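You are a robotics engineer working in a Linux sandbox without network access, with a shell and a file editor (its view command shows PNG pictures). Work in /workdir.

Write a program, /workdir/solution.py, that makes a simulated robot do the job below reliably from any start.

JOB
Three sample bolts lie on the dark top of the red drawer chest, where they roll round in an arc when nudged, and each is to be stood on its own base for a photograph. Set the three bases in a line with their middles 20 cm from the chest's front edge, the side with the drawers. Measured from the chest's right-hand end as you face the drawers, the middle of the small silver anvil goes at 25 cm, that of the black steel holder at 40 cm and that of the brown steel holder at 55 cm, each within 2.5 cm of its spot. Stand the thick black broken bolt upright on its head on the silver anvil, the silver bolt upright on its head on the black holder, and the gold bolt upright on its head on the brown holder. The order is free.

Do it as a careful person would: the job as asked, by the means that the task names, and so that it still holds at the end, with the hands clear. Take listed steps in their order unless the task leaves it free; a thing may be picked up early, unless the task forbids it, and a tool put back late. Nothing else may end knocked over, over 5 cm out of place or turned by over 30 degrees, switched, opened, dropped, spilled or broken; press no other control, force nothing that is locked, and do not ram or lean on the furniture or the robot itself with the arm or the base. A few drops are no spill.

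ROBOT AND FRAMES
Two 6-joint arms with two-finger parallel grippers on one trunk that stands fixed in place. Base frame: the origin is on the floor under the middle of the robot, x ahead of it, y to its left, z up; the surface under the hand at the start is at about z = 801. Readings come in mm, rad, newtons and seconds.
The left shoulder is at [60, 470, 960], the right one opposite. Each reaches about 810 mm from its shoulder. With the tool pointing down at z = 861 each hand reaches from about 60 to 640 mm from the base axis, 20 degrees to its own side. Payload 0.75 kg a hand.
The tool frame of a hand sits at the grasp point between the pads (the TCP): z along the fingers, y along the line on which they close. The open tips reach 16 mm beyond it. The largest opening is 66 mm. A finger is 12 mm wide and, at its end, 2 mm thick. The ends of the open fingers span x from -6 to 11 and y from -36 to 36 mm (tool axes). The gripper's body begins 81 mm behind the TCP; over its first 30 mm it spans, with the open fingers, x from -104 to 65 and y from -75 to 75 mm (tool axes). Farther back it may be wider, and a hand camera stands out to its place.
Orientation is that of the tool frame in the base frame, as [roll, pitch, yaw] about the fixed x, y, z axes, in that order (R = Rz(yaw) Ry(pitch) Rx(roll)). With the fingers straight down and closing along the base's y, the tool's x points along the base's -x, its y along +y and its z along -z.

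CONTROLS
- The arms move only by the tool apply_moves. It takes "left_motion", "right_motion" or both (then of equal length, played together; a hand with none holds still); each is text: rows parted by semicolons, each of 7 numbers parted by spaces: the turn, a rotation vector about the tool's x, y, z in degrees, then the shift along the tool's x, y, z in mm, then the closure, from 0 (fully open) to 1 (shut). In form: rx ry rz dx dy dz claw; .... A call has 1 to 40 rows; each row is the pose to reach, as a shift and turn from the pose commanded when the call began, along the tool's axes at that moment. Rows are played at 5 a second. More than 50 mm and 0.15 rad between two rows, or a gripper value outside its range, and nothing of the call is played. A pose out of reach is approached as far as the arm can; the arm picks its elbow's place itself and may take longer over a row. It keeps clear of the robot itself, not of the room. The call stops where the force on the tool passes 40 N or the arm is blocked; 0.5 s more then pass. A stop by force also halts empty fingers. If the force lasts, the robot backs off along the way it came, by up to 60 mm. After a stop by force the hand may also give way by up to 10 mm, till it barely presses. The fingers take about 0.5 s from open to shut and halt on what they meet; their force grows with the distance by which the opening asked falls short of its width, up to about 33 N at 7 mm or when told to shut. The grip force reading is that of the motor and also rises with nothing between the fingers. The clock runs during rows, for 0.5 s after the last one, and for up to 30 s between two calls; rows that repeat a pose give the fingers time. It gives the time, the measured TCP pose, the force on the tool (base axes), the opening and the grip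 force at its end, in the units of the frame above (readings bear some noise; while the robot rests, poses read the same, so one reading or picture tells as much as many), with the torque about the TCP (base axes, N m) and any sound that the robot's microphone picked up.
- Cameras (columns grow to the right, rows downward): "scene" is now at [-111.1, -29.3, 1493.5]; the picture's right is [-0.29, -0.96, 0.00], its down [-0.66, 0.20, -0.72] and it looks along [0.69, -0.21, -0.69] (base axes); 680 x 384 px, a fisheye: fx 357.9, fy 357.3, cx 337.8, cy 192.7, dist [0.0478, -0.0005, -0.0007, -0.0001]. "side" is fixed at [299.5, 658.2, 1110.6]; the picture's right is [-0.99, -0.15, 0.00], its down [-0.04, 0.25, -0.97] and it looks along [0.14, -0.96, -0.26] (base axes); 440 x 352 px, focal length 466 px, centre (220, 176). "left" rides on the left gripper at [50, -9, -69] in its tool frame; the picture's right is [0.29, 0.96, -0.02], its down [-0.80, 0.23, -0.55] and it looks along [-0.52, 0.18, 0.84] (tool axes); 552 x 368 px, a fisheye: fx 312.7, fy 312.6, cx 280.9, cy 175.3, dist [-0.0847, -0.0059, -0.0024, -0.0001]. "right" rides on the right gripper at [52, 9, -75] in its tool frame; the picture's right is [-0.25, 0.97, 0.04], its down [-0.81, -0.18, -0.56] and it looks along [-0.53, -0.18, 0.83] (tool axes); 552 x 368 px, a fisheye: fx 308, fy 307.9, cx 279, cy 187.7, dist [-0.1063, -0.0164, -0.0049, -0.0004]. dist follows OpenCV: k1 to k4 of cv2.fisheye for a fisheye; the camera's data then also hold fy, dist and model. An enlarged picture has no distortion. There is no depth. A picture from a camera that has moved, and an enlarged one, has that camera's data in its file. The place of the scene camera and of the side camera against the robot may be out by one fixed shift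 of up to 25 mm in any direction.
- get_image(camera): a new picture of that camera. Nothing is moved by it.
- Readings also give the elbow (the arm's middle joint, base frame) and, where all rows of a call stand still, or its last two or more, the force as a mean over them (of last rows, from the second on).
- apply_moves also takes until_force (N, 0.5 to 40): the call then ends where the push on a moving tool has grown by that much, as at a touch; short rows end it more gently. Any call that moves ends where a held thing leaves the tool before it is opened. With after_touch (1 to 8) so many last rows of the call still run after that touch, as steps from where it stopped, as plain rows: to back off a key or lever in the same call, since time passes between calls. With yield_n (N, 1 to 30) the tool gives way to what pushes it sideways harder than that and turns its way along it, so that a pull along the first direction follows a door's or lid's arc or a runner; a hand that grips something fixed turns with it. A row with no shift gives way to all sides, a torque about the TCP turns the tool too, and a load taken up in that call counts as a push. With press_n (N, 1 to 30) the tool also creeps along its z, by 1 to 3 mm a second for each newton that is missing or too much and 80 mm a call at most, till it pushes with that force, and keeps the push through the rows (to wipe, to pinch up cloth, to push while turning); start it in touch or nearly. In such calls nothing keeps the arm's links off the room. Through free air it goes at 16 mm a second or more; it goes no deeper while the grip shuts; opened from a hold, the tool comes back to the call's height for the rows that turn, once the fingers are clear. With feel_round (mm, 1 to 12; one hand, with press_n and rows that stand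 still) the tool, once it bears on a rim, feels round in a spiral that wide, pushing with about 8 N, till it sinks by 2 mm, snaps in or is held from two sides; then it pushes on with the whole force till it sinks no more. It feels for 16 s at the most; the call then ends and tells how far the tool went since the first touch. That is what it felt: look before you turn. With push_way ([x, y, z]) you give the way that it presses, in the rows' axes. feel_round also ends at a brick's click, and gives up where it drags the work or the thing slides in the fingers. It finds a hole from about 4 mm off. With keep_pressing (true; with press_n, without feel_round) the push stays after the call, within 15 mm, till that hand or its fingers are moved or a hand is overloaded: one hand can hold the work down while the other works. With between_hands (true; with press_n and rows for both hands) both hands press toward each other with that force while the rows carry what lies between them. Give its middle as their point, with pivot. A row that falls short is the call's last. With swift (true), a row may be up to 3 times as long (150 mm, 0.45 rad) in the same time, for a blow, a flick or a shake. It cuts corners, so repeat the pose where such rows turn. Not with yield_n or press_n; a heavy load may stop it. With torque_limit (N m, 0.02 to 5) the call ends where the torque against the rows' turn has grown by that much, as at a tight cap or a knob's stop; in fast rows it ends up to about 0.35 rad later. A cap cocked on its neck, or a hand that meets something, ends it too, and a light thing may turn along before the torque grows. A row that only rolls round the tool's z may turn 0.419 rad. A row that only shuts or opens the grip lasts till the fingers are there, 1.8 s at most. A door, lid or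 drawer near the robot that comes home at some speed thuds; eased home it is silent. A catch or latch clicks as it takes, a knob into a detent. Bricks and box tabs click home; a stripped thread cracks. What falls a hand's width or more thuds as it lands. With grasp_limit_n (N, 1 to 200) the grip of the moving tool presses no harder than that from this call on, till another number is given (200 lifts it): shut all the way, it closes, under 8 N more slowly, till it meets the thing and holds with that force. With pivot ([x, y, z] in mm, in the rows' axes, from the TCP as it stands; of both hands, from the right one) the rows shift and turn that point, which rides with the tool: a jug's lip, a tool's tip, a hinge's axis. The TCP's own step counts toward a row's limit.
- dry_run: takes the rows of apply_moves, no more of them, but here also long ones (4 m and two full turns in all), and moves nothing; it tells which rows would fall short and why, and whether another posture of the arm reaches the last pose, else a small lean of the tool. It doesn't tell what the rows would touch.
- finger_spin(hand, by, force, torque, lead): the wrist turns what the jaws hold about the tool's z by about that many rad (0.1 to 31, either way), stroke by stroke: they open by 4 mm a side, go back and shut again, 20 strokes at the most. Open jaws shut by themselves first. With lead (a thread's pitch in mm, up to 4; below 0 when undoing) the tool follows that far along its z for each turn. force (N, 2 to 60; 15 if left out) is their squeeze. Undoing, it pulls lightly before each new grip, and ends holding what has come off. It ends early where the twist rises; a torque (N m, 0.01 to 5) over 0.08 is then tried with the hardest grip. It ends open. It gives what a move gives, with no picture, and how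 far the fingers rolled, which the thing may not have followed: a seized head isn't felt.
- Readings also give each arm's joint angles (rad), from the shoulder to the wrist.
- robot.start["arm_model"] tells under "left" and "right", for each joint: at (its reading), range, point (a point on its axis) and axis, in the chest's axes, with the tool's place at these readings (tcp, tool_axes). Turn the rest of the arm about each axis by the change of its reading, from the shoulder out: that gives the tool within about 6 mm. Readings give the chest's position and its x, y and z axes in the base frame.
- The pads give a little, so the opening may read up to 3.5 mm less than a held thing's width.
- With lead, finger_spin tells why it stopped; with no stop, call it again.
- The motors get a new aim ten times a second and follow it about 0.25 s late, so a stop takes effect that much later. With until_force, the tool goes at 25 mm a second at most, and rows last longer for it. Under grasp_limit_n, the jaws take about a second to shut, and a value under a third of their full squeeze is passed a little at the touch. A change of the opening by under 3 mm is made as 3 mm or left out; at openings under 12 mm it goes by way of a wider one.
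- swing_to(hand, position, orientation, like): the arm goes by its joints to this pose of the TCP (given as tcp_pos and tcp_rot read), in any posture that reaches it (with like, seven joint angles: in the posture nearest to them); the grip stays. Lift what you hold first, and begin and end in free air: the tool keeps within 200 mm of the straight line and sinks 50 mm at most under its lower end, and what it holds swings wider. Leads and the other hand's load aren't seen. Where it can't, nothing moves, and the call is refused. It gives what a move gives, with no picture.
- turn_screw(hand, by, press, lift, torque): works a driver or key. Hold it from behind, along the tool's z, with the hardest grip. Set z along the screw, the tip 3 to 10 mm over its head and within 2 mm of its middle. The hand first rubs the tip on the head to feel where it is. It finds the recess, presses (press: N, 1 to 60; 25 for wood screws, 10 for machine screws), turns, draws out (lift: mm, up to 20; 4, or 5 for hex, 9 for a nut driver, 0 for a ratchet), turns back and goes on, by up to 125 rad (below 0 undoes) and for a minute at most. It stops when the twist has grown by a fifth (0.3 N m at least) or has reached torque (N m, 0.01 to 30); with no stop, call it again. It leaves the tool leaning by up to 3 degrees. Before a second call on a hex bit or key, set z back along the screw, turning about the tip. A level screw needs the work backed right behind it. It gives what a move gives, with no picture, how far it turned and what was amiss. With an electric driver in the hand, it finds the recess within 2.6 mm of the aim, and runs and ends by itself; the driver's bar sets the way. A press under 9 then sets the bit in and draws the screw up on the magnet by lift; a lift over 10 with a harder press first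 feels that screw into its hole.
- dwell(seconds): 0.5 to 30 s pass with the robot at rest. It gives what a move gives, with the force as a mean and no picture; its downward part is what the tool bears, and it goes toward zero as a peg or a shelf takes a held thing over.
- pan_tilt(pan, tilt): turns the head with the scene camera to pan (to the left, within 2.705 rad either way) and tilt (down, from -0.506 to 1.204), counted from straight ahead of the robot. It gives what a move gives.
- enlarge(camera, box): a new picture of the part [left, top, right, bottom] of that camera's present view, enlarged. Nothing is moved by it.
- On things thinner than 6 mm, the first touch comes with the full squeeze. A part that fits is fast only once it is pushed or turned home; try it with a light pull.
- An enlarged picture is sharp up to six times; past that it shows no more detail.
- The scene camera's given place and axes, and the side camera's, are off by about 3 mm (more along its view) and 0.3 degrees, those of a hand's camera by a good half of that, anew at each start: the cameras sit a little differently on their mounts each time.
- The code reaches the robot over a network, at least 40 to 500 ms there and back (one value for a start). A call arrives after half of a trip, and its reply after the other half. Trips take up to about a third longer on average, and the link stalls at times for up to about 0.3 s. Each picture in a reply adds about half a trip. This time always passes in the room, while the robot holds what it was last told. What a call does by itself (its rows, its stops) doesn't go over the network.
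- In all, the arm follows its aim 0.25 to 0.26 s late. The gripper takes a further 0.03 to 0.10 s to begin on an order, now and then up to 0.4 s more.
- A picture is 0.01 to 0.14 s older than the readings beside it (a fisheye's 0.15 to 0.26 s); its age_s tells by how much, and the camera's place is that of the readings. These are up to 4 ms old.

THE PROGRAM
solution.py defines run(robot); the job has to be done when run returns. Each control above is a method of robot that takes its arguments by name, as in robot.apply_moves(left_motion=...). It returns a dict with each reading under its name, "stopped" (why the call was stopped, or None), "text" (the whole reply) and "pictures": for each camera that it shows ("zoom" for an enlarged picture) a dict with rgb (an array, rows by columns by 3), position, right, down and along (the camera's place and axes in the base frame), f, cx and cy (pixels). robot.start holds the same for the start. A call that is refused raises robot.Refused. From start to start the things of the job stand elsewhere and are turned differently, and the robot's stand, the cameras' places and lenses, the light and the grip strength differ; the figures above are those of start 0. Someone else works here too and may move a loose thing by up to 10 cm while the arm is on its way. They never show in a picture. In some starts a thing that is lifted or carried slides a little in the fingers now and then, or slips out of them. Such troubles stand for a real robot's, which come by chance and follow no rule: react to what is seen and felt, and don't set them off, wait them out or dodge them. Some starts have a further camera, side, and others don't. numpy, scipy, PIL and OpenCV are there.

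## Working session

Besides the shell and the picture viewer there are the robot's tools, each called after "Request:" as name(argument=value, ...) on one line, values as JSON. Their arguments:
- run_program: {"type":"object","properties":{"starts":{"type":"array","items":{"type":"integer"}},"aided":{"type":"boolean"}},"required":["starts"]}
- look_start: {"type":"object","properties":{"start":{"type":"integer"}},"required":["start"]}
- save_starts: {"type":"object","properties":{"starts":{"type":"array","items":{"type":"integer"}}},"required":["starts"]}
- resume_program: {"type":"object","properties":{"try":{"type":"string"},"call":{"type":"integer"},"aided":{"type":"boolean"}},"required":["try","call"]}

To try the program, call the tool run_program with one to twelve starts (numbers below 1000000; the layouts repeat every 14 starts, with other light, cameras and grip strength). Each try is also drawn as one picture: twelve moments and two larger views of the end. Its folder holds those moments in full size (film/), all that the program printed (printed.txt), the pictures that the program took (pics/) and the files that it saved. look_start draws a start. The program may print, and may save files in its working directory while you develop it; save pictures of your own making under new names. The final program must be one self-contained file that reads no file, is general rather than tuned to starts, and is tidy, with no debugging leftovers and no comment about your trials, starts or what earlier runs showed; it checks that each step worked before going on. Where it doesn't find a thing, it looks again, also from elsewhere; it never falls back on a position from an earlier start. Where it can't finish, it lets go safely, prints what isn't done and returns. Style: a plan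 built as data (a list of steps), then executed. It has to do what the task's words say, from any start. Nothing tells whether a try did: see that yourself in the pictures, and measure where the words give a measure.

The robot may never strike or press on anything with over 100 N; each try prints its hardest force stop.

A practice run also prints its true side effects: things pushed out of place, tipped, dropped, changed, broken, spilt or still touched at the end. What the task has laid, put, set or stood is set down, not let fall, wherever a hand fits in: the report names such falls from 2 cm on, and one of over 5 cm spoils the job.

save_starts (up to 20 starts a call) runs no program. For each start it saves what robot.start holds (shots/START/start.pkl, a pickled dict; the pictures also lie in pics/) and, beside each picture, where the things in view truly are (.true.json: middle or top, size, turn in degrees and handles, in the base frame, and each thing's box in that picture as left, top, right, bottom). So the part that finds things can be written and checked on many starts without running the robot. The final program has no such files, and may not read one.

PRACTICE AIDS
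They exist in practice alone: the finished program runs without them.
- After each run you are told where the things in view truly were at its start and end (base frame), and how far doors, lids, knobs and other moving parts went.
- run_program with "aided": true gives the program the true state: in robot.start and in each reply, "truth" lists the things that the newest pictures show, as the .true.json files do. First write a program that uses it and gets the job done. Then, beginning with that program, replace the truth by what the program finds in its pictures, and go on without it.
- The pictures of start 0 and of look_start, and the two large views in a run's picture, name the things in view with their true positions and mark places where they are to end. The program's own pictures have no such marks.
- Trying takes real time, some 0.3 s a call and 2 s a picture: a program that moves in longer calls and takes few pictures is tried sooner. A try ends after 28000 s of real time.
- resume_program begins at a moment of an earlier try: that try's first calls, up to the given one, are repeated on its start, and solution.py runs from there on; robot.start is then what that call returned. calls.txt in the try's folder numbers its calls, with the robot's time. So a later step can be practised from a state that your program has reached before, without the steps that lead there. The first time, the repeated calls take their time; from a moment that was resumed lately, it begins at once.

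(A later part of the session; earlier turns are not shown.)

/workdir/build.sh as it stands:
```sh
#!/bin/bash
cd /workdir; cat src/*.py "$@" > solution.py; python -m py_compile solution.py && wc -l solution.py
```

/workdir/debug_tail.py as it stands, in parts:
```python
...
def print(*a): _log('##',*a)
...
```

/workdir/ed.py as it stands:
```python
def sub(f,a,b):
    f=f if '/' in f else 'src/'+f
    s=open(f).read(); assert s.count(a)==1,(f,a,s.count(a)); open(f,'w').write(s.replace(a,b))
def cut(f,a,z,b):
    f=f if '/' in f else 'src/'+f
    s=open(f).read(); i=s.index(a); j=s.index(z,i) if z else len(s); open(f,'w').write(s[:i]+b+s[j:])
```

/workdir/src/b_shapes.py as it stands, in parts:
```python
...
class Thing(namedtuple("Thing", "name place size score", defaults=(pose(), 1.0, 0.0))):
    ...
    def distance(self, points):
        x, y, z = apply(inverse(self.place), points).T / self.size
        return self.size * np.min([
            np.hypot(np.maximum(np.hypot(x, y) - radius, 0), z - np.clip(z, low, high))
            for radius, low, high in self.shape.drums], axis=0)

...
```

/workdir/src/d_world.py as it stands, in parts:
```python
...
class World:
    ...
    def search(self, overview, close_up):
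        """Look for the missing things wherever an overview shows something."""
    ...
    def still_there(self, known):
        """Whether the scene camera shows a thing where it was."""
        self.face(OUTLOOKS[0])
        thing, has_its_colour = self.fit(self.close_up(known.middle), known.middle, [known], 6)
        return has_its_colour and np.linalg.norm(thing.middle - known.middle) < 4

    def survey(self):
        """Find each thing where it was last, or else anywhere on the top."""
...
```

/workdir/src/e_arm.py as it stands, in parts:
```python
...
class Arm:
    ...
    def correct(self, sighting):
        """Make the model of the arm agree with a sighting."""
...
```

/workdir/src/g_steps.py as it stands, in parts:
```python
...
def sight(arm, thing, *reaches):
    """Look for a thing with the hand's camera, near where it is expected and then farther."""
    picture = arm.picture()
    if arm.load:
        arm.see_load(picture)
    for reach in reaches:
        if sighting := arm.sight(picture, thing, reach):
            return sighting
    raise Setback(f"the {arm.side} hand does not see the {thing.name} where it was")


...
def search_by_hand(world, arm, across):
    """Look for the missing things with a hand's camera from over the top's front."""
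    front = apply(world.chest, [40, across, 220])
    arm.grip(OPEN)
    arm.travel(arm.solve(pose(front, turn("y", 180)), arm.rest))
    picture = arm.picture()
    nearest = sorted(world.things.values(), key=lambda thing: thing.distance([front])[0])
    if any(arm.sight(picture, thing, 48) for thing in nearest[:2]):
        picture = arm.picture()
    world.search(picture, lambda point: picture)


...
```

```bash
cd /workdir && python - <<'EOF'
from ed import *
cut('g_steps.py','''    picture = arm.picture()
    nearest =''','    world.search(picture','''    if world.things:
        nearest = min(world.things.values(), key=lambda thing: thing.distance([front])[0])
        if sighting := arm.sight(arm.picture(), nearest, 48):
            arm.correct(sighting)
    picture = arm.picture()
''')
EOF
./build.sh debug_tail.py
cat > rep <<'EOF'
#!/bin/bash
# brief report of runs
for d in /workdir/runs/$1_start${2:-*}; do r=$(basename $d); echo "== $r"; W=400 /workdir/lg $r 0 9999 "## [^s]|!!|score 0.([0-3]|4[0-4])|reach (80|50)|still_there.*False|survey.* d\[${3:+|$3}" | python -c "
import sys,re
for l in sys.stdin:
    if 'survey' in l:
        m=[(a,b) for a,b in re.findall(r'(\w+) 0\.\d+ \[[^]]*\] d\[([^]]*)\]',l) if max(abs(float(x)) for x in b.split())>(2 if a in('broke','gold','silve') else 6)]
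        if not m: continue
        l=l.split()[0]+' off '+str(m)
    print(re.sub(r' rot .*','',l.strip())[:130])
"; done
EOF
chmod +x rep
```

```text
1485 solution.py
```

Request:
run_program(starts=[3,4,5,2])

```text
start 3: the program ran to its end; ended at 618 s after 589 calls; force stops 9, the hardest at 40 N; side effects: none; picture: runs/009_start3/film.png
truly, at the start (base frame, mm): threaded bolt holder middle [456.0, -58.0, 834.0], turned -67.0 degrees; fixture chest top top [494.0, 306.0, 809.0], turned -96.0 degrees; m-twenty hex bolt middle [379.0, -306.0, 822.0], turned -96.0 degrees; small spare anvil middle [491.0, -520.0, 831.0], turned -135.0 degrees; broken bolt middle [387.0, -487.0, 825.0], turned -96.0 degrees; threaded bolt holder middle [556.0, 88.0, 830.0], turned 143.0 degrees; m-twenty hex bolt middle [441.0, 110.0, 822.0], turned -96.0 degrees; impact record sheet middle [504.0, 506.0, 810.0], its own corners [[376.0, 377.0, 810.0], [583.0, 342.0, 809.0], [633.0, 635.0, 810.0], [426.0, 670.0, 810.0]], 100% lying open; m-twelve wedges drawer middle [456.0, 536.0, 690.0], slid to 0.0 (shut 0.0, open 240.0); m-sixteen washer middle [584.0, -358.0, 811.0], turned -73.0 degrees; m-twenty wedges drawer middle [339.0, -357.0, 690.0], slid to 27.8 (shut 0.0, open 240.0); wiping rag middle [551.0, 951.0, 813.0], its own corners [[472.0, 1073.0, 813.0], [444.0, 858.0, 813.0], [623.0, 833.0, 813.0], [651.0, 1048.0, 813.0]], 100% lying open; cloth tray middle [549.0, 954.0, 819.0], turned -96.0 degrees; wedge test plate middle [329.0, -473.0, 666.0], turned -96.0 degrees
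truly, at the end (base frame, mm): threaded bolt holder middle [477.0, -193.0, 834.0], turned -87.0 degrees; fixture chest top top [494.0, 306.0, 809.0], turned -96.0 degrees; m-twenty hex bolt middle [478.0, -192.0, 895.0], turned -61.0 degrees; small spare anvil middle [462.0, -344.0, 831.0], turned -114.0 degrees; broken bolt middle [462.0, -344.0, 895.0], turned -57.0 degrees; threaded bolt holder middle [489.0, -45.0, 830.0], turned 132.0 degrees; m-twenty hex bolt middle [488.0, -42.0, 887.0], turned -148.0 degrees; impact record sheet middle [504.0, 506.0, 810.0], its own corners [[376.0, 377.0, 810.0], [583.0, 342.0, 809.0], [633.0, 635.0, 810.0], [426.0, 670.0, 810.0]], 100% lying open; wedge test plate middle [329.0, -473.0, 666.0], turned -96.0 degrees; m-twenty wedges drawer middle [339.0, -357.0, 690.0], slid to 27.8 (shut 0.0, open 240.0); m-twelve wedges drawer middle [456.0, 536.0, 690.0], slid to 0.0 (shut 0.0, open 240.0); m-sixteen washer middle [584.0, -358.0, 811.0], turned -73.0 degrees; wedge test plate middle [350.0, -244.0, 663.0], turned -96.0 degrees
truly, parts that move: m-twelve wedges drawer slides from 0 (shut) to 240 (open) mm: 0 at the start, 0 to 0 on the way, 0 at the end; m-twenty wedges drawer slides from 0 (shut) to 240 (open) mm: 27.8 at the start, 27.8 to 27.8 on the way, 27.8 at the end; m-sixteen wedges drawer slides from 0 (shut) to 240 (open) mm: 0 at the start, 0 to 0 on the way, 0 at the end; m-sixteen holders drawer slides from 0 (shut) to 240 (open) mm: 0 at the start, 0 to 0 on the way, 0 at the end; m-twelve holders drawer slides from 0 (shut) to 240 (open) mm: 0 at the start, 0 to 0 on the way, 0 at the end
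calls 589 t 617 real 1343 left hand does not see brown holder where it was|right arm stopped: stopped in row 2 (right hand): for|right arm stopped: stopped (right hand): force on the|right arm stopped: stopped (right hand): force on the|right arm stopped: stopped (right hand): force on the|right arm stopped: stopped (right hand): force on the|right arm stopped: stopped (right hand): force on the|right arm stopped: stopped (right hand): force on the|right arm stopped: stopped (right hand): force on the|right arm stopped: stopped (right hand): force on the|left hand cannot go straight on|move gold bolt to a handier place|left arm refused a move: it found no way there; nothing m|gold bolt does not stand squarely on brown holder|Done: each bolt stands on its base.

start 4: the program ran to its end; ended at 962 s after 685 calls; force stops 8, the hardest at 45 N; side effects: none; picture: runs/009_start4/film.png
truly, at the start (base frame, mm): threaded bolt holder middle [538.0, -70.0, 827.0], turned -21.0 degrees; fixture chest top top [500.0, 350.0, 803.0], turned -94.0 degrees; m-twenty hex bolt middle [406.0, -265.0, 815.0], turned -94.0 degrees; small spare anvil middle [576.0, -516.0, 826.0], turned 112.0 degrees; broken bolt middle [420.0, -447.0, 818.0], turned -94.0 degrees; threaded bolt holder middle [614.0, 75.0, 823.0], turned -52.0 degrees; m-twenty hex bolt middle [453.0, 152.0, 815.0], turned -94.0 degrees; m-sixteen wedges drawer middle [425.0, 129.0, 684.0], slid to 0.0 (shut 0.0, open 240.0); m-sixteen washer middle [543.0, -396.0, 804.0], turned -83.0 degrees; m-twenty wedges drawer middle [395.0, -320.0, 684.0], slid to 0.0 (shut 0.0, open 240.0)
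truly, at the end (base frame, mm): threaded bolt holder middle [501.0, -149.0, 827.0], turned -24.0 degrees; fixture chest top top [500.0, 350.0, 803.0], turned -94.0 degrees; m-twenty hex bolt middle [502.0, -149.0, 887.0], turned -60.0 degrees; small spare anvil middle [490.0, -299.0, 826.0], turned 151.0 degrees; broken bolt middle [491.0, -299.0, 892.0], turned -79.0 degrees; threaded bolt holder middle [510.0, 3.0, 823.0], turned -44.0 degrees; m-twenty hex bolt middle [510.0, 2.0, 880.0], turned -144.0 degrees; impact record sheet middle [503.0, 550.0, 803.0], its own corners [[379.0, 417.0, 803.0], [587.0, 389.0, 803.0], [627.0, 683.0, 803.0], [419.0, 711.0, 803.0]], 100% lying open; m-sixteen washer middle [543.0, -396.0, 804.0], turned -83.0 degrees; m-twelve wedges drawer middle [454.0, 578.0, 684.0], slid to 0.0 (shut 0.0, open 240.0); m-twenty wedges drawer middle [395.0, -320.0, 684.0], slid to 0.0 (shut 0.0, open 240.0)
truly, parts that move: m-sixteen wedges drawer slides from 0 (shut) to 240 (open) mm: 0 at the start, 0 to 0 on the way, 0 at the end; m-twenty wedges drawer slides from 0 (shut) to 240 (open) mm: 0 at the start, 0 to 0 on the way, 0 at the end; m-twelve wedges drawer slides from 0 (shut) to 240 (open) mm: 0 at the start, 0 to 0 on the way, 0 at the end; m-twenty holders drawer slides from 0 (shut) to 240 (open) mm: 0 at the start, 0 to 0 on the way, 0 at the end; m-sixteen holders drawer slides from 0 (shut) to 240 (open) mm: 0 at the start, 0 to 0 on the way, 0 at the end
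calls 685 t 958 real 1955 left arm stopped: stopped in row 5 (left hand): force|left arm stopped: stopped (left hand): force on t|left arm stopped: stopped (left hand): force on t|left arm stopped: stopped (left hand): force on t|left arm stopped: stopped (left hand): force on t|left arm stopped: stopped (left hand): force on t|left arm stopped: stopped (left hand): force on t|right arm stopped: stopped in row 1 (right hand): hel|left arm stopped: stopped in row 2 (left hand): force|silver bolt does not stand squarely on black holder|broken bolt does not stand squarely on anvil|Done: each bolt stands on its base.

start 5: the program ran to its end; ended at 571 s after 520 calls; force stops 0; side effects: none; picture: runs/009_start5/film.png
truly, at the start (base frame, mm): threaded bolt holder middle [489.0, -75.0, 830.0], turned -138.0 degrees; fixture chest top top [473.0, 357.0, 807.0], turned -90.0 degrees; m-twenty hex bolt middle [418.0, -263.0, 820.0], turned -90.0 degrees; small spare anvil middle [589.0, -497.0, 831.0], turned 100.0 degrees; broken bolt middle [444.0, -443.0, 822.0], turned -90.0 degrees; threaded bolt holder middle [620.0, 154.0, 827.0], turned 2.0 degrees; m-twenty hex bolt middle [439.0, 157.0, 820.0], turned -90.0 degrees; m-sixteen wedges drawer middle [412.0, 132.0, 688.0], slid to 0.0 (shut 0.0, open 240.0); wedge test plate middle [364.0, -205.0, 661.0], turned -90.0 degrees
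truly, at the end (base frame, mm): threaded bolt holder middle [502.0, -138.0, 830.0], turned -138.0 degrees; fixture chest top top [473.0, 357.0, 807.0], turned -90.0 degrees; m-twenty hex bolt middle [503.0, -137.0, 890.0], turned -47.0 degrees; small spare anvil middle [504.0, -290.0, 831.0], turned 142.0 degrees; broken bolt middle [505.0, -291.0, 898.0], turned -71.0 degrees; threaded bolt holder middle [505.0, 10.0, 827.0], turned -38.0 degrees; m-twenty hex bolt middle [505.0, 10.0, 882.0], turned -130.0 degrees; impact record sheet middle [463.0, 557.0, 807.0], its own corners [[348.0, 416.0, 807.0], [557.0, 401.0, 807.0], [579.0, 697.0, 807.0], [369.0, 712.0, 807.0]], 100% lying open; m-twelve wedges drawer middle [413.0, 582.0, 688.0], slid to 0.0 (shut 0.0, open 240.0); wedge test plate middle [365.0, -435.0, 663.0], turned -90.0 degrees; m-twenty wedges drawer middle [364.0, -318.0, 688.0], slid to 46.7 (shut 0.0, open 240.0); wedge test plate middle [370.0, -323.0, 662.0], turned -90.0 degrees; m-sixteen washer middle [622.0, -356.0, 808.0], turned -109.0 degrees
truly, parts that move: m-sixteen wedges drawer slides from 0 (shut) to 240 (open) mm: 0 at the start, 0 to 0 on the way, 0 at the end; m-twelve wedges drawer slides from 0 (shut) to 240 (open) mm: 0 at the start, 0 to 0 on the way, 0 at the end; m-twenty wedges drawer slides from 0 (shut) to 240 (open) mm: 46.7 at the start, 46.7 to 46.7 on the way, 46.7 at the end; m-twenty holders drawer slides from 0 (shut) to 240 (open) mm: 0 at the start, 0 to 0 on the way, 0 at the end; m-sixteen holders drawer slides from 0 (shut) to 240 (open) mm: 0 at the start, 0 to 0 on the way, 0 at the end
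calls 520 t 567 real 1254 gold bolt does not stand squarely on brown holder|gold bolt does not stand squarely on brown holder|Done: each bolt stands on its base.

start 2: the program ran to its end; ended at 403 s after 355 calls; force stops 0; side effects: none; picture: runs/009_start2/film.png
truly, at the start (base frame, mm): threaded bolt holder middle [555.0, -68.0, 816.0], turned 81.0 degrees; fixture chest top top [405.0, 429.0, 792.0], turned -87.0 degrees; m-twenty hex bolt middle [381.0, -193.0, 805.0], turned -87.0 degrees; small spare anvil middle [513.0, -426.0, 816.0], turned -7.0 degrees; broken bolt middle [415.0, -371.0, 808.0], turned -87.0 degrees; threaded bolt holder middle [437.0, 150.0, 813.0], turned 91.0 degrees; m-twenty hex bolt middle [381.0, 228.0, 805.0], turned -87.0 degrees; m-sixteen washer middle [573.0, -233.0, 794.0], turned -81.0 degrees; m-sixteen wedges drawer middle [355.0, 201.0, 673.0], slid to 0.0 (shut 0.0, open 240.0); m-twenty wedges drawer middle [335.0, -250.0, 673.0], slid to 41.5 (shut 0.0, open 240.0); wedge test plate middle [341.0, -255.0, 647.0], turned -87.0 degrees; wedge test plate middle [342.0, -367.0, 649.0], turned -87.0 degrees; wedge test plate middle [330.0, -137.0, 646.0], turned -87.0 degrees
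truly, at the end (base frame, mm): threaded bolt holder middle [463.0, -66.0, 816.0], turned 68.0 degrees; fixture chest top top [405.0, 429.0, 792.0], turned -87.0 degrees; m-twenty hex bolt middle [462.0, -66.0, 877.0], turned -41.0 degrees; small spare anvil middle [468.0, -218.0, 816.0], turned 13.0 degrees; broken bolt middle [470.0, -217.0, 883.0], turned -59.0 degrees; threaded bolt holder middle [452.0, 82.0, 813.0], turned 92.0 degrees; m-twenty hex bolt middle [453.0, 82.0, 869.0], turned -130.0 degrees; impact record sheet middle [385.0, 628.0, 793.0], its own corners [[277.0, 482.0, 793.0], [487.0, 477.0, 792.0], [493.0, 774.0, 793.0], [284.0, 779.0, 793.0]], 100% lying open; m-twelve wedges drawer middle [290.0, 649.0, 673.0], slid to 44.1 (shut 0.0, open 240.0); wedge test plate middle [342.0, -367.0, 649.0], turned -87.0 degrees; m-twenty wedges drawer middle [335.0, -250.0, 673.0], slid to 41.5 (shut 0.0, open 240.0); m-sixteen washer middle [573.0, -233.0, 794.0], turned -81.0 degrees; wedge test plate middle [341.0, -255.0, 647.0], turned -87.0 degrees
truly, parts that move: m-sixteen wedges drawer slides from 0 (shut) to 240 (open) mm: 0 at the start, 0 to 0 on the way, 0 at the end; m-twenty wedges drawer slides from 0 (shut) to 240 (open) mm: 41.5 at the start, 41.5 to 41.5 on the way, 41.5 at the end; m-twelve wedges drawer slides from 0 (shut) to 240 (open) mm: 44.1 at the start, 44.1 to 44.1 on the way, 44.1 at the end; m-sixteen holders drawer slides from 0 (shut) to 240 (open) mm: 0 at the start, 0 to 0 on the way, 0 at the end; m-sixteen washers drawer slides from 0 (shut) to 240 (open) mm: 0 at the start, 0 to 0 on the way, 0 at the end
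calls 355 t 401 real 853 Done: each bolt stands on its base.
```

```bash
cd /workdir && ./rep 009
```

```text
== 009_start2
364.4 fit#450 sight anvil reach 5 score 0.27 d [0.3 0. -0.1]
374.0 fit#465 sight anvil reach 5 score 0.43 d [-0.7 0. 0.3]
386.7 fit#484 sight anvil reach 5 score 0.40 d [-0.8 -0. 0.]
400.9 ## Done: each bolt stands on its base.
== 009_start3
77.3 fit#100 sight brown holder reach 48 score 0.08 d [-20.8 -35.6 41.6]
77.3 fit#101 sight brown holder reach 80 score 0.06 d [-3.4 -84.7 24.4]
77.3 ## the left hand does not see the brown holder where it was
84.0 off [('brown', '-93.9 -35.7 0.')]
116.6 !! call 105 apply_moves stopped in row 2 (right hand): the force on the tool passed its limit at 40 N (the readings are from
116.6 ## the right arm stopped: stopped in row 2 (right hand): the force on the tool passed its limit at 40 N (the readings are fr
117.7 !! call 106 apply_moves None ['stops so far: 1, the hardest at 40 N']
119.1 !! call 107 apply_moves None ['stops so far: 1, the hardest at 40 N']
120.6 !! call 108 apply_moves None ['stops so far: 1, the hardest at 40 N']
121.6 !! call 109 swing_to stopped (right hand): the force on the tool passed its limit at 40 N (the readings are from after the s
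121.6 ## the right arm stopped: stopped (right hand): the force on the tool passed its limit at 40 N (the readings are from after 
122.8 !! call 110 apply_moves None ['stops so far: 2, the hardest at 40 N']
124.2 !! call 111 apply_moves None ['stops so far: 2, the hardest at 40 N']
125.3 !! call 112 apply_moves None ['stops so far: 2, the hardest at 40 N']
126.3 !! call 113 swing_to stopped (right hand): the force on the tool passed its limit at 40 N (the readings are from after the s
126.3 ## the right arm stopped: stopped (right hand): the force on the tool passed its limit at 40 N (the readings are from after 
127.5 !! call 114 apply_moves None ['stops so far: 3, the hardest at 40 N']
128.8 !! call 115 apply_moves None ['stops so far: 3, the hardest at 40 N']
130.2 !! call 116 apply_moves None ['stops so far: 3, the hardest at 40 N']
131.2 !! call 117 swing_to stopped (right hand): the force on the tool passed its limit at 40 N (the readings are from after the s
131.2 ## the right arm stopped: stopped (right hand): the force on the tool passed its limit at 40 N (the readings are from after 
132.3 !! call 118 apply_moves None ['stops so far: 4, the hardest at 40 N']
133.7 !! call 119 apply_moves None ['stops so far: 4, the hardest at 40 N']
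134.8 !! call 120 apply_moves None ['stops so far: 4, the hardest at 40 N']
135.8 !! call 121 swing_to stopped (right hand): the force on the tool passed its limit at 40 N (the readings are from after the s
135.8 ## the right arm stopped: stopped (right hand): the force on the tool passed its limit at 40 N (the readings are from after 
137.0 !! call 122 apply_moves None ['stops so far: 5, the hardest at 40 N']
138.4 !! call 123 apply_moves None ['stops so far: 5, the hardest at 40 N']
139.5 !! call 124 apply_moves None ['stops so far: 5, the hardest at 40 N']
140.5 !! call 125 swing_to stopped (right hand): the force on the tool passed its limit at 40 N (the readings are from after the s
140.5 ## the right arm stopped: stopped (right hand): the force on the tool passed its limit at 40 N (the readings are from after 
141.7 !! call 126 apply_moves None ['stops so far: 6, the hardest at 40 N']
143.0 !! call 127 apply_moves None ['stops so far: 6, the hardest at 40 N']
144.2 !! call 128 apply_moves None ['stops so far: 6, the hardest at 40 N']
145.2 !! call 129 swing_to stopped (right hand): the force on the tool passed its limit at 40 N (the readings are from after the s
145.2 ## the right arm stopped: stopped (right hand): the force on the tool passed its limit at 40 N (the readings are from after 
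146.3 !! call 130 apply_moves None ['stops so far: 7, the hardest at 40 N']
147.7 !! call 131 apply_moves None ['stops so far: 7, the hardest at 40 N']
148.8 !! call 132 apply_moves None ['stops so far: 7, the hardest at 40 N']
149.9 !! call 133 swing_to stopped (right hand): the force on the tool passed its limit at 40 N (the readings are from after the s
149.9 ## the right arm stopped: stopped (right hand): the force on the tool passed its limit at 40 N (the readings are from after 
151.1 !! call 134 apply_moves None ['stops so far: 8, the hardest at 40 N']
152.4 !! call 135 apply_moves None ['stops so far: 8, the hardest at 40 N']
153.6 !! call 136 apply_moves None ['stops so far: 8, the hardest at 40 N']
154.7 !! call 137 swing_to stopped (right hand): the force on the tool passed its limit at 40 N (the readings are from after the s
154.7 ## the right arm stopped: stopped (right hand): the force on the tool passed its limit at 40 N (the readings are from after 
155.9 !! call 138 apply_moves None ['stops so far: 9, the hardest at 40 N']
156.8 !! call 139 apply_moves None ['stops so far: 9, the hardest at 40 N']
157.8 !! call 140 apply_moves None ['stops so far: 9, the hardest at 40 N']
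158.8 !! call 141 apply_moves None ['stops so far: 9, the hardest at 40 N']
159.5 !! call 142 apply_moves None ['stops so far: 9, the hardest at 40 N']
160.7 !! call 143 apply_moves None ['stops so far: 9, the hardest at 40 N']
162.1 !! call 144 apply_moves None ['stops so far: 9, the hardest at 40 N']
163.2 !! call 145 apply_moves None ['stops so far: 9, the hardest at 40 N']
164.6 !! call 146 apply_moves None ['stops so far: 9, the hardest at 40 N']
167.6 !! call 147 apply_moves None ['stops so far: 9, the hardest at 40 N']
169.7 !! call 148 apply_moves None ['stops so far: 9, the hardest at 40 N']
171.3 !! call 149 swing_to None ['stops so far: 9, the hardest at 40 N']
172.7 !! call 150 swing_to None ['stops so far: 9, the hardest at 40 N']
180.1 !! call 159 apply_moves None ['stops so far: 9, the hardest at 40 N']
181.6 !! call 160 swing_to None ['stops so far: 9, the hardest at 40 N']
182.9 !! call 161 swing_to None ['stops so far: 9, the hardest at 40 N']
183.9 !! call 162 dwell None ['stops so far: 9, the hardest at 40 N']
186.2 !! call 164 apply_moves None ['stops so far: 9, the hardest at 40 N']
187.2 !! call 165 dwell None ['stops so far: 9, the hardest at 40 N']
188.8 !! call 167 apply_moves None ['stops so far: 9, the hardest at 40 N']
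189.9 !! call 168 dwell None ['stops so far: 9, the hardest at 40 N']
191.5 !! call 170 apply_moves None ['stops so far: 9, the hardest at 40 N']
192.5 !! call 171 dwell None ['stops so far: 9, the hardest at 40 N']
194.1 !! call 173 apply_moves None ['stops so far: 9, the hardest at 40 N']
195.6 !! call 174 apply_moves None ['stops so far: 9, the hardest at 40 N']
197.0 !! call 175 apply_moves None ['stops so far: 9, the hardest at 40 N']
198.0 !! call 176 dwell None ['stops so far: 9, the hardest at 40 N']
199.3 !! call 178 swing_to None ['stops so far: 9, the hardest at 40 N']
200.3 !! call 179 dwell None ['stops so far: 9, the hardest at 40 N']
201.7 !! call 181 apply_moves None ['stops so far: 9, the hardest at 40 N']
203.0 !! call 182 apply_moves None ['stops so far: 9, the hardest at 40 N']
204.0 !! call 183 apply_moves None ['stops so far: 9, the hardest at 40 N']
204.9 !! call 184 apply_moves None ['stops so far: 9, the hardest at 40 N']
205.9 !! call 185 apply_moves None ['stops so far: 9, the hardest at 40 N']
207.0 !! call 186 apply_moves None ['stops so far: 9, the hardest at 40 N']
207.9 !! call 187 apply_moves None ['stops so far: 9, the hardest at 40 N']
208.9 !! call 188 apply_moves None ['stops so far: 9, the hardest at 40 N']
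209.8 !! call 189 apply_moves None ['stops so far: 9, the hardest at 40 N']
210.6 !! call 190 apply_moves None ['stops so far: 9, the hardest at 40 N']
211.8 !! call 191 apply_moves None ['stops so far: 9, the hardest at 40 N']
213.1 !! call 192 apply_moves None ['stops so far: 9, the hardest at 40 N']
214.7 !! call 193 apply_moves None ['stops so far: 9, the hardest at 40 N']
217.4 !! call 194 apply_moves None ['stops so far: 9, the hardest at 40 N']
218.8 !! call 195 swing_to None ['stops so far: 9, the hardest at 40 N']
220.3 !! call 196 swing_to None ['stops so far: 9, the hardest at 40 N']
223.1 !! call 202 apply_moves None ['stops so far: 9, the hardest at 40 N']
224.6 !! call 203 swing_to None ['stops so far: 9, the hardest at 40 N']
226.3 !! call 204 swing_to None ['stops so far: 9, the hardest at 40 N']
227.4 !! call 205 dwell None ['stops so far: 9, the hardest at 40 N']
227.4 ## the left hand cannot go straight on
229.9 !! call 208 apply_moves None ['stops so far: 9, the hardest at 40 N']
231.5 !! call 209 swing_to None ['stops so far: 9, the hardest at 40 N']
232.8 !! call 210 swing_to None ['stops so far: 9, the hardest at 40 N']
232.8 ## move the gold bolt to a handier place
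238.3 !! call 216 apply_moves None ['stops so far: 9, the hardest at 40 N']
239.8 !! call 217 swing_to None ['stops so far: 9, the hardest at 40 N']
241.2 !! call 218 swing_to None ['stops so far: 9, the hardest at 40 N']
242.3 !! call 219 dwell None ['stops so far: 9, the hardest at 40 N']
244.4 !! call 221 apply_moves None ['stops so far: 9, the hardest at 40 N']
245.4 !! call 222 apply_moves None ['stops so far: 9, the hardest at 40 N']
246.5 !! call 223 dwell None ['stops so far: 9, the hardest at 40 N']
248.1 !! call 225 apply_moves None ['stops so far: 9, the hardest at 40 N']
249.1 !! call 226 dwell None ['stops so far: 9, the hardest at 40 N']
250.7 !! call 228 apply_moves None ['stops so far: 9, the hardest at 40 N']
251.7 !! call 229 dwell None ['stops so far: 9, the hardest at 40 N']
253.3 !! call 231 apply_moves None ['stops so far: 9, the hardest at 40 N']
254.9 !! call 232 apply_moves None ['stops so far: 9, the hardest at 40 N']
256.0 !! call 233 apply_moves None ['stops so far: 9, the hardest at 40 N']
257.1 !! call 234 dwell None ['stops so far: 9, the hardest at 40 N']
258.7 !! call 236 swing_to None ['stops so far: 9, the hardest at 40 N']
259.7 !! call 237 dwell None ['stops so far: 9, the hardest at 40 N']
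261.9 !! call 239 apply_moves None ['stops so far: 9, the hardest at 40 N']
262.8 !! call 240 apply_moves None ['stops so far: 9, the hardest at 40 N']
263.8 !! call 241 apply_moves None ['stops so far: 9, the hardest at 40 N']
264.7 !! call 242 apply_moves None ['stops so far: 9, the hardest at 40 N']
265.7 !! call 243 apply_moves None ['stops so far: 9, the hardest at 40 N']
266.7 !! call 244 apply_moves None ['stops so far: 9, the hardest at 40 N']
267.6 !! call 245 apply_moves None ['stops so far: 9, the hardest at 40 N']
268.6 !! call 246 apply_moves None ['stops so far: 9, the hardest at 40 N']
269.5 !! call 247 apply_moves None ['stops so far: 9, the hardest at 40 N']
270.5 !! call 248 apply_moves None ['stops so far: 9, the hardest at 40 N']
271.4 !! call 249 apply_moves None ['stops so far: 9, the hardest at 40 N']
272.2 !! call 250 apply_moves None ['stops so far: 9, the hardest at 40 N']
274.4 !! call 251 apply_moves None ['stops so far: 9, the hardest at 40 N']
275.6 !! call 252 apply_moves None ['stops so far: 9, the hardest at 40 N']
277.0 !! call 253 apply_moves None ['stops so far: 9, the hardest at 40 N']
279.9 !! call 254 apply_moves None ['stops so far: 9, the hardest at 40 N']
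281.5 !! call 255 swing_to None ['stops so far: 9, the hardest at 40 N']
283.9 !! call 261 apply_moves None ['stops so far: 9, the hardest at 40 N']
285.2 !! call 262 swing_to None ['stops so far: 9, the hardest at 40 N']
286.5 !! call 263 swing_to None ['stops so far: 9, the hardest at 40 N']
287.5 !! call 264 dwell None ['stops so far: 9, the hardest at 40 N']
289.6 !! call 266 apply_moves None ['stops so far: 9, the hardest at 40 N']
290.7 !! call 267 dwell None ['stops so far: 9, the hardest at 40 N']
292.3 !! call 269 apply_moves None ['stops so far: 9, the hardest at 40 N']
293.4 !! call 270 dwell None ['stops so far: 9, the hardest at 40 N']
294.9 !! call 272 apply_moves None ['stops so far: 9, the hardest at 40 N']
296.0 !! call 273 dwell None ['stops so far: 9, the hardest at 40 N']
297.6 !! call 275 apply_moves None ['stops so far: 9, the hardest at 40 N']
299.1 !! call 276 apply_moves None ['stops so far: 9, the hardest at 40 N']
300.3 !! call 277 apply_moves None ['stops so far: 9, the hardest at 40 N']
301.4 !! call 278 dwell None ['stops so far: 9, the hardest at 40 N']
303.1 !! call 280 swing_to None ['stops so far: 9, the hardest at 40 N']
304.6 !! call 281 swing_to None ['stops so far: 9, the hardest at 40 N']
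304.6 ## the left arm refused a move: it found no way there; nothing moved
305.9 !! call 283 swing_to None ['stops so far: 9, the hardest at 40 N']
307.1 !! call 284 swing_to None ['stops so far: 9, the hardest at 40 N']
308.2 !! call 285 dwell None ['stops so far: 9, the hardest at 40 N']
310.8 !! call 287 apply_moves None ['stops so far: 9, the hardest at 40 N']
311.8 !! call 288 dwell None ['stops so far: 9, the hardest at 40 N']
313.6 !! call 290 apply_moves None ['stops so far: 9, the hardest at 40 N']
314.7 !! call 291 apply_moves None ['stops so far: 9, the hardest at 40 N']
316.7 !! call 292 apply_moves None ['stops so far: 9, the hardest at 40 N']
317.7 !! call 293 dwell None ['stops so far: 9, the hardest at 40 N']
319.0 !! call 295 apply_moves None ['stops so far: 9, the hardest at 40 N']
320.0 !! call 296 apply_moves None ['stops so far: 9, the hardest at 40 N']
321.0 !! call 297 dwell None ['stops so far: 9, the hardest at 40 N']
322.3 !! call 299 apply_moves None ['stops so far: 9, the hardest at 40 N']
323.3 !! call 300 apply_moves None ['stops so far: 9, the hardest at 40 N']
324.2 !! call 301 apply_moves None ['stops so far: 9, the hardest at 40 N']
325.2 !! call 302 apply_moves None ['stops so far: 9, the hardest at 40 N']
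326.1 !! call 303 apply_moves None ['stops so far: 9, the hardest at 40 N']
327.1 !! call 304 apply_moves None ['stops so far: 9, the hardest at 40 N']
327.9 !! call 305 apply_moves None ['stops so far: 9, the hardest at 40 N']
328.9 !! call 306 dwell None ['stops so far: 9, the hardest at 40 N']
328.9 ## the gold bolt does not stand squarely on the brown holder
330.4 !! call 308 apply_moves None ['stops so far: 9, the hardest at 40 N']
331.8 !! call 309 apply_moves None ['stops so far: 9, the hardest at 40 N']
333.4 !! call 310 swing_to None ['stops so far: 9, the hardest at 40 N']
334.9 !! call 311 swing_to None ['stops so far: 9, the hardest at 40 N']
336.4 !! call 312 swing_to None ['stops so far: 9, the hardest at 40 N']
337.4 !! call 313 swing_to None ['stops so far: 9, the hardest at 40 N']
338.4 !! call 314 dwell None ['stops so far: 9, the hardest at 40 N']
340.8 !! call 316 apply_moves None ['stops so far: 9, the hardest at 40 N']
341.8 !! call 317 apply_moves None ['stops so far: 9, the hardest at 40 N']
342.8 !! call 318 apply_moves None ['stops so far: 9, the hardest at 40 N']
343.7 !! call 319 apply_moves None ['stops so far: 9, the hardest at 40 N']
344.7 !! call 320 apply_moves None ['stops so far: 9, the hardest at 40 N']
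345.6 !! call 321 apply_moves None ['stops so far: 9, the hardest at 40 N']
346.6 !! call 322 apply_moves None ['stops so far: 9, the hardest at 40 N']
< truncated lines 194-666 >
...at 45 N']
608.0 off [('silve', '-0.6 3.6 -0.')]
614.0 !! call 430 apply_moves None ['stops so far: 8, the hardest at 45 N']
615.6 !! call 431 swing_to None ['stops so far: 8, the hardest at 45 N']
617.2 !! call 432 swing_to None ['stops so far: 8, the hardest at 45 N']
618.5 !! call 433 dwell None ['stops so far: 8, the hardest at 45 N']
621.5 !! call 435 apply_moves None ['stops so far: 8, the hardest at 45 N']
622.8 !! call 436 dwell None ['stops so far: 8, the hardest at 45 N']
625.4 !! call 438 apply_moves None ['stops so far: 8, the hardest at 45 N']
626.8 !! call 439 dwell None ['stops so far: 8, the hardest at 45 N']
629.2 !! call 441 apply_moves None ['stops so far: 8, the hardest at 45 N']
630.6 !! call 442 dwell None ['stops so far: 8, the hardest at 45 N']
633.1 !! call 444 apply_moves None ['stops so far: 8, the hardest at 45 N']
635.0 !! call 445 apply_moves None ['stops so far: 8, the hardest at 45 N']
636.5 !! call 446 apply_moves None ['stops so far: 8, the hardest at 45 N']
637.9 !! call 447 dwell None ['stops so far: 8, the hardest at 45 N']
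640.3 !! call 449 swing_to None ['stops so far: 8, the hardest at 45 N']
642.1 !! call 450 swing_to None ['stops so far: 8, the hardest at 45 N']
643.8 !! call 451 swing_to None ['stops so far: 8, the hardest at 45 N']
645.1 !! call 452 dwell None ['stops so far: 8, the hardest at 45 N']
648.2 !! call 454 apply_moves None ['stops so far: 8, the hardest at 45 N']
649.5 !! call 455 apply_moves None ['stops so far: 8, the hardest at 45 N']
650.9 !! call 456 dwell None ['stops so far: 8, the hardest at 45 N']
653.6 !! call 458 apply_moves None ['stops so far: 8, the hardest at 45 N']
654.8 !! call 459 apply_moves None ['stops so far: 8, the hardest at 45 N']
656.1 !! call 460 apply_moves None ['stops so far: 8, the hardest at 45 N']
658.3 !! call 461 apply_moves None ['stops so far: 8, the hardest at 45 N']
659.7 !! call 462 dwell None ['stops so far: 8, the hardest at 45 N']
661.9 !! call 464 apply_moves None ['stops so far: 8, the hardest at 45 N']
663.3 !! call 465 dwell None ['stops so far: 8, the hardest at 45 N']
665.6 !! call 467 apply_moves None ['stops so far: 8, the hardest at 45 N']
667.0 !! call 468 dwell None ['stops so far: 8, the hardest at 45 N']
669.0 !! call 470 apply_moves None ['stops so far: 8, the hardest at 45 N']
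670.3 !! call 471 dwell None ['stops so far: 8, the hardest at 45 N']
672.4 !! call 473 apply_moves None ['stops so far: 8, the hardest at 45 N']
673.7 !! call 474 apply_moves None ['stops so far: 8, the hardest at 45 N']
675.1 !! call 475 apply_moves None ['stops so far: 8, the hardest at 45 N']
676.3 !! call 476 apply_moves None ['stops so far: 8, the hardest at 45 N']
677.6 !! call 477 apply_moves None ['stops so far: 8, the hardest at 45 N']
678.9 !! call 478 apply_moves None ['stops so far: 8, the hardest at 45 N']
680.0 !! call 479 apply_moves None ['stops so far: 8, the hardest at 45 N']
681.4 !! call 480 dwell None ['stops so far: 8, the hardest at 45 N']
684.4 !! call 483 apply_moves None ['stops so far: 8, the hardest at 45 N']
685.9 !! call 484 apply_moves None ['stops so far: 8, the hardest at 45 N']
687.6 !! call 485 apply_moves None ['stops so far: 8, the hardest at 45 N']
690.6 !! call 486 apply_moves None ['stops so far: 8, the hardest at 45 N']
692.3 !! call 487 swing_to None ['stops so far: 8, the hardest at 45 N']
694.0 !! call 488 swing_to None ['stops so far: 8, the hardest at 45 N']
695.6 !! call 489 swing_to None ['stops so far: 8, the hardest at 45 N']
697.3 !! call 490 swing_to None ['stops so far: 8, the hardest at 45 N']
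702.0 !! call 495 apply_moves None ['stops so far: 8, the hardest at 45 N']
703.6 !! call 496 swing_to None ['stops so far: 8, the hardest at 45 N']
705.2 !! call 497 swing_to None ['stops so far: 8, the hardest at 45 N']
706.5 !! call 498 dwell None ['stops so far: 8, the hardest at 45 N']
709.4 !! call 500 apply_moves None ['stops so far: 8, the hardest at 45 N']
710.7 !! call 501 dwell None ['stops so far: 8, the hardest at 45 N']
713.1 !! call 503 apply_moves None ['stops so far: 8, the hardest at 45 N']
714.4 !! call 504 dwell None ['stops so far: 8, the hardest at 45 N']
716.7 !! call 506 apply_moves None ['stops so far: 8, the hardest at 45 N']
718.1 !! call 507 dwell None ['stops so far: 8, the hardest at 45 N']
720.5 !! call 509 apply_moves None ['stops so far: 8, the hardest at 45 N']
722.4 !! call 510 apply_moves None ['stops so far: 8, the hardest at 45 N']
724.0 !! call 511 apply_moves None ['stops so far: 8, the hardest at 45 N']
725.5 !! call 512 dwell None ['stops so far: 8, the hardest at 45 N']
727.9 !! call 514 swing_to None ['stops so far: 8, the hardest at 45 N']
729.2 !! call 515 dwell None ['stops so far: 8, the hardest at 45 N']
731.7 !! call 517 apply_moves None ['stops so far: 8, the hardest at 45 N']
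733.0 !! call 518 apply_moves None ['stops so far: 8, the hardest at 45 N']
734.3 !! call 519 apply_moves None ['stops so far: 8, the hardest at 45 N']
735.6 !! call 520 apply_moves None ['stops so far: 8, the hardest at 45 N']
736.8 !! call 521 apply_moves None ['stops so far: 8, the hardest at 45 N']
738.1 !! call 522 apply_moves None ['stops so far: 8, the hardest at 45 N']
739.4 !! call 523 apply_moves None ['stops so far: 8, the hardest at 45 N']
740.7 !! call 524 apply_moves None ['stops so far: 8, the hardest at 45 N']
741.9 !! call 525 apply_moves None ['stops so far: 8, the hardest at 45 N']
743.2 !! call 526 apply_moves None ['stops so far: 8, the hardest at 45 N']
744.3 !! call 527 apply_moves None ['stops so far: 8, the hardest at 45 N']
745.9 !! call 528 apply_moves None ['stops so far: 8, the hardest at 45 N']
747.6 !! call 529 apply_moves None ['stops so far: 8, the hardest at 45 N']
749.3 !! call 530 apply_moves None ['stops so far: 8, the hardest at 45 N']
752.3 !! call 531 apply_moves None ['stops so far: 8, the hardest at 45 N']
754.0 !! call 532 swing_to None ['stops so far: 8, the hardest at 45 N']
755.6 !! call 533 swing_to None ['stops so far: 8, the hardest at 45 N']
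760.2 !! call 538 apply_moves None ['stops so far: 8, the hardest at 45 N']
761.7 !! call 539 swing_to None ['stops so far: 8, the hardest at 45 N']
763.2 !! call 540 swing_to None ['stops so far: 8, the hardest at 45 N']
764.5 !! call 541 dwell None ['stops so far: 8, the hardest at 45 N']
767.4 !! call 543 apply_moves None ['stops so far: 8, the hardest at 45 N']
768.8 !! call 544 dwell None ['stops so far: 8, the hardest at 45 N']
771.3 !! call 546 apply_moves None ['stops so far: 8, the hardest at 45 N']
772.7 !! call 547 dwell None ['stops so far: 8, the hardest at 45 N']
775.0 !! call 549 apply_moves None ['stops so far: 8, the hardest at 45 N']
776.4 !! call 550 dwell None ['stops so far: 8, the hardest at 45 N']
778.8 !! call 552 apply_moves None ['stops so far: 8, the hardest at 45 N']
780.7 !! call 553 apply_moves None ['stops so far: 8, the hardest at 45 N']
782.1 !! call 554 apply_moves None ['stops so far: 8, the hardest at 45 N']
783.5 !! call 555 dwell None ['stops so far: 8, the hardest at 45 N']
785.4 !! call 557 swing_to None ['stops so far: 8, the hardest at 45 N']
787.1 !! call 558 swing_to None ['stops so far: 8, the hardest at 45 N']
789.0 !! call 559 swing_to None ['stops so far: 8, the hardest at 45 N']
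790.8 !! call 560 swing_to None ['stops so far: 8, the hardest at 45 N']
792.2 !! call 561 dwell None ['stops so far: 8, the hardest at 45 N']
796.1 !! call 563 apply_moves None ['stops so far: 8, the hardest at 45 N']
797.4 !! call 564 dwell None ['stops so far: 8, the hardest at 45 N']
800.1 !! call 566 apply_moves None ['stops so far: 8, the hardest at 45 N']
801.4 !! call 567 apply_moves None ['stops so far: 8, the hardest at 45 N']
803.6 !! call 568 apply_moves None ['stops so far: 8, the hardest at 45 N']
804.8 !! call 569 apply_moves None ['stops so far: 8, the hardest at 45 N']
806.2 !! call 570 dwell None ['stops so far: 8, the hardest at 45 N']
806.2 fit#776 sight anvil reach 5 score 0.43 d [-0.3 -0.2 -1.1]
808.2 !! call 572 apply_moves None ['stops so far: 8, the hardest at 45 N']
809.5 !! call 573 apply_moves None ['stops so far: 8, the hardest at 45 N']
810.8 !! call 574 apply_moves None ['stops so far: 8, the hardest at 45 N']
812.1 !! call 575 apply_moves None ['stops so far: 8, the hardest at 45 N']
813.5 !! call 576 dwell None ['stops so far: 8, the hardest at 45 N']
816.2 !! call 578 apply_moves None ['stops so far: 8, the hardest at 45 N']
817.4 !! call 579 apply_moves None ['stops so far: 8, the hardest at 45 N']
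818.7 !! call 580 dwell None ['stops so far: 8, the hardest at 45 N']
821.0 !! call 582 apply_moves None ['stops so far: 8, the hardest at 45 N']
822.3 !! call 583 apply_moves None ['stops so far: 8, the hardest at 45 N']
823.6 !! call 584 dwell None ['stops so far: 8, the hardest at 45 N']
826.1 !! call 586 apply_moves None ['stops so far: 8, the hardest at 45 N']
827.4 !! call 587 apply_moves None ['stops so far: 8, the hardest at 45 N']
828.6 !! call 588 apply_moves None ['stops so far: 8, the hardest at 45 N']
829.9 !! call 589 apply_moves None ['stops so far: 8, the hardest at 45 N']
831.2 !! call 590 apply_moves None ['stops so far: 8, the hardest at 45 N']
832.2 !! call 591 apply_moves None ['stops so far: 8, the hardest at 45 N']
833.6 !! call 592 dwell None ['stops so far: 8, the hardest at 45 N']
833.6 ## the broken bolt does not stand squarely on the anvil
836.0 !! call 594 apply_moves None ['stops so far: 8, the hardest at 45 N']
837.6 !! call 595 apply_moves None ['stops so far: 8, the hardest at 45 N']
839.0 !! call 596 swing_to None ['stops so far: 8, the hardest at 45 N']
840.7 !! call 597 swing_to None ['stops so far: 8, the hardest at 45 N']
842.4 !! call 598 swing_to None ['stops so far: 8, the hardest at 45 N']
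844.0 !! call 599 swing_to None ['stops so far: 8, the hardest at 45 N']
845.9 !! call 600 swing_to None ['stops so far: 8, the hardest at 45 N']
847.2 !! call 601 swing_to None ['stops so far: 8, the hardest at 45 N']
848.6 !! call 602 dwell None ['stops so far: 8, the hardest at 45 N']
851.7 !! call 604 apply_moves None ['stops so far: 8, the hardest at 45 N']
853.0 !! call 605 apply_moves None ['stops so far: 8, the hardest at 45 N']
854.3 !! call 606 apply_moves None ['stops so far: 8, the hardest at 45 N']
855.5 !! call 607 apply_moves None ['stops so far: 8, the hardest at 45 N']
856.8 !! call 608 apply_moves None ['stops so far: 8, the hardest at 45 N']
858.1 !! call 609 apply_moves None ['stops so far: 8, the hardest at 45 N']
859.4 !! call 610 apply_moves None ['stops so far: 8, the hardest at 45 N']
860.6 !! call 611 apply_moves None ['stops so far: 8, the hardest at 45 N']
861.9 !! call 612 apply_moves None ['stops so far: 8, the hardest at 45 N']
863.0 !! call 613 apply_moves None ['stops so far: 8, the hardest at 45 N']
864.6 !! call 614 apply_moves None ['stops so far: 8, the hardest at 45 N']
866.3 !! call 615 apply_moves None ['stops so far: 8, the hardest at 45 N']
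868.0 !! call 616 apply_moves None ['stops so far: 8, the hardest at 45 N']
871.2 !! call 617 apply_moves None ['stops so far: 8, the hardest at 45 N']
873.7 !! call 618 apply_moves None ['stops so far: 8, the hardest at 45 N']
875.1 !! call 619 swing_to None ['stops so far: 8, the hardest at 45 N']
876.7 !! call 620 swing_to None ['stops so far: 8, the hardest at 45 N']
881.3 !! call 625 apply_moves None ['stops so far: 8, the hardest at 45 N']
882.8 !! call 626 swing_to None ['stops so far: 8, the hardest at 45 N']
884.3 !! call 627 swing_to None ['stops so far: 8, the hardest at 45 N']
885.6 !! call 628 dwell None ['stops so far: 8, the hardest at 45 N']
888.6 !! call 630 apply_moves None ['stops so far: 8, the hardest at 45 N']
890.0 !! call 631 dwell None ['stops so far: 8, the hardest at 45 N']
892.4 !! call 633 apply_moves None ['stops so far: 8, the hardest at 45 N']
893.8 !! call 634 dwell None ['stops so far: 8, the hardest at 45 N']
896.2 !! call 636 apply_moves None ['stops so far: 8, the hardest at 45 N']
897.6 !! call 637 dwell None ['stops so far: 8, the hardest at 45 N']
899.9 !! call 639 apply_moves None ['stops so far: 8, the hardest at 45 N']
901.8 !! call 640 apply_moves None ['stops so far: 8, the hardest at 45 N']
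903.1 !! call 641 apply_moves None ['stops so far: 8, the hardest at 45 N']
904.4 !! call 642 dwell None ['stops so far: 8, the hardest at 45 N']
906.4 !! call 644 swing_to None ['stops so far: 8, the hardest at 45 N']
908.2 !! call 645 swing_to None ['stops so far: 8, the hardest at 45 N']
910.0 !! call 646 swing_to None ['stops so far: 8, the hardest at 45 N']
911.9 !! call 647 swing_to None ['stops so far: 8, the hardest at 45 N']
913.3 !! call 648 dwell None ['stops so far: 8, the hardest at 45 N']
916.9 !! call 650 apply_moves None ['stops so far: 8, the hardest at 45 N']
918.1 !! call 651 apply_moves None ['stops so far: 8, the hardest at 45 N']
919.5 !! call 652 dwell None ['stops so far: 8, the hardest at 45 N']
922.1 !! call 654 apply_moves None ['stops so far: 8, the hardest at 45 N']
923.4 !! call 655 apply_moves None ['stops so far: 8, the hardest at 45 N']
925.7 !! call 656 apply_moves None ['stops so far: 8, the hardest at 45 N']
927.0 !! call 657 apply_moves None ['stops so far: 8, the hardest at 45 N']
928.3 !! call 658 dwell None ['stops so far: 8, the hardest at 45 N']
928.3 fit#898 sight anvil reach 5 score 0.30 d [0.7 0.6 0.8]
930.3 !! call 660 apply_moves None ['stops so far: 8, the hardest at 45 N']
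931.6 !! call 661 dwell None ['stops so far: 8, the hardest at 45 N']
933.7 !! call 663 apply_moves None ['stops so far: 8, the hardest at 45 N']
934.9 !! call 664 apply_moves None ['stops so far: 8, the hardest at 45 N']
936.2 !! call 665 apply_moves None ['stops so far: 8, the hardest at 45 N']
937.4 !! call 666 apply_moves None ['stops so far: 8, the hardest at 45 N']
938.7 !! call 667 apply_moves None ['stops so far: 8, the hardest at 45 N']
939.8 !! call 668 apply_moves None ['stops so far: 8, the hardest at 45 N']
941.2 !! call 669 dwell None ['stops so far: 8, the hardest at 45 N']
944.2 !! call 672 apply_moves None ['stops so far: 8, the hardest at 45 N']
945.9 !! call 673 apply_moves None ['stops so far: 8, the hardest at 45 N']
947.6 !! call 674 apply_moves None ['stops so far: 8, the hardest at 45 N']
950.7 !! call 675 apply_moves None ['stops so far: 8, the hardest at 45 N']
952.4 !! call 676 swing_to None ['stops so far: 8, the hardest at 45 N']
954.2 !! call 677 swing_to None ['stops so far: 8, the hardest at 45 N']
956.0 !! call 678 swing_to None ['stops so far: 8, the hardest at 45 N']
957.9 !! call 679 swing_to None ['stops so far: 8, the hardest at 45 N']
957.9 ## Done: each bolt stands on its base.
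== 009_start5
178.3 ## the gold bolt does not stand squarely on the brown holder
269.0 ## the gold bolt does not stand squarely on the brown holder
567.2 ## Done: each bolt stands on its base.
```

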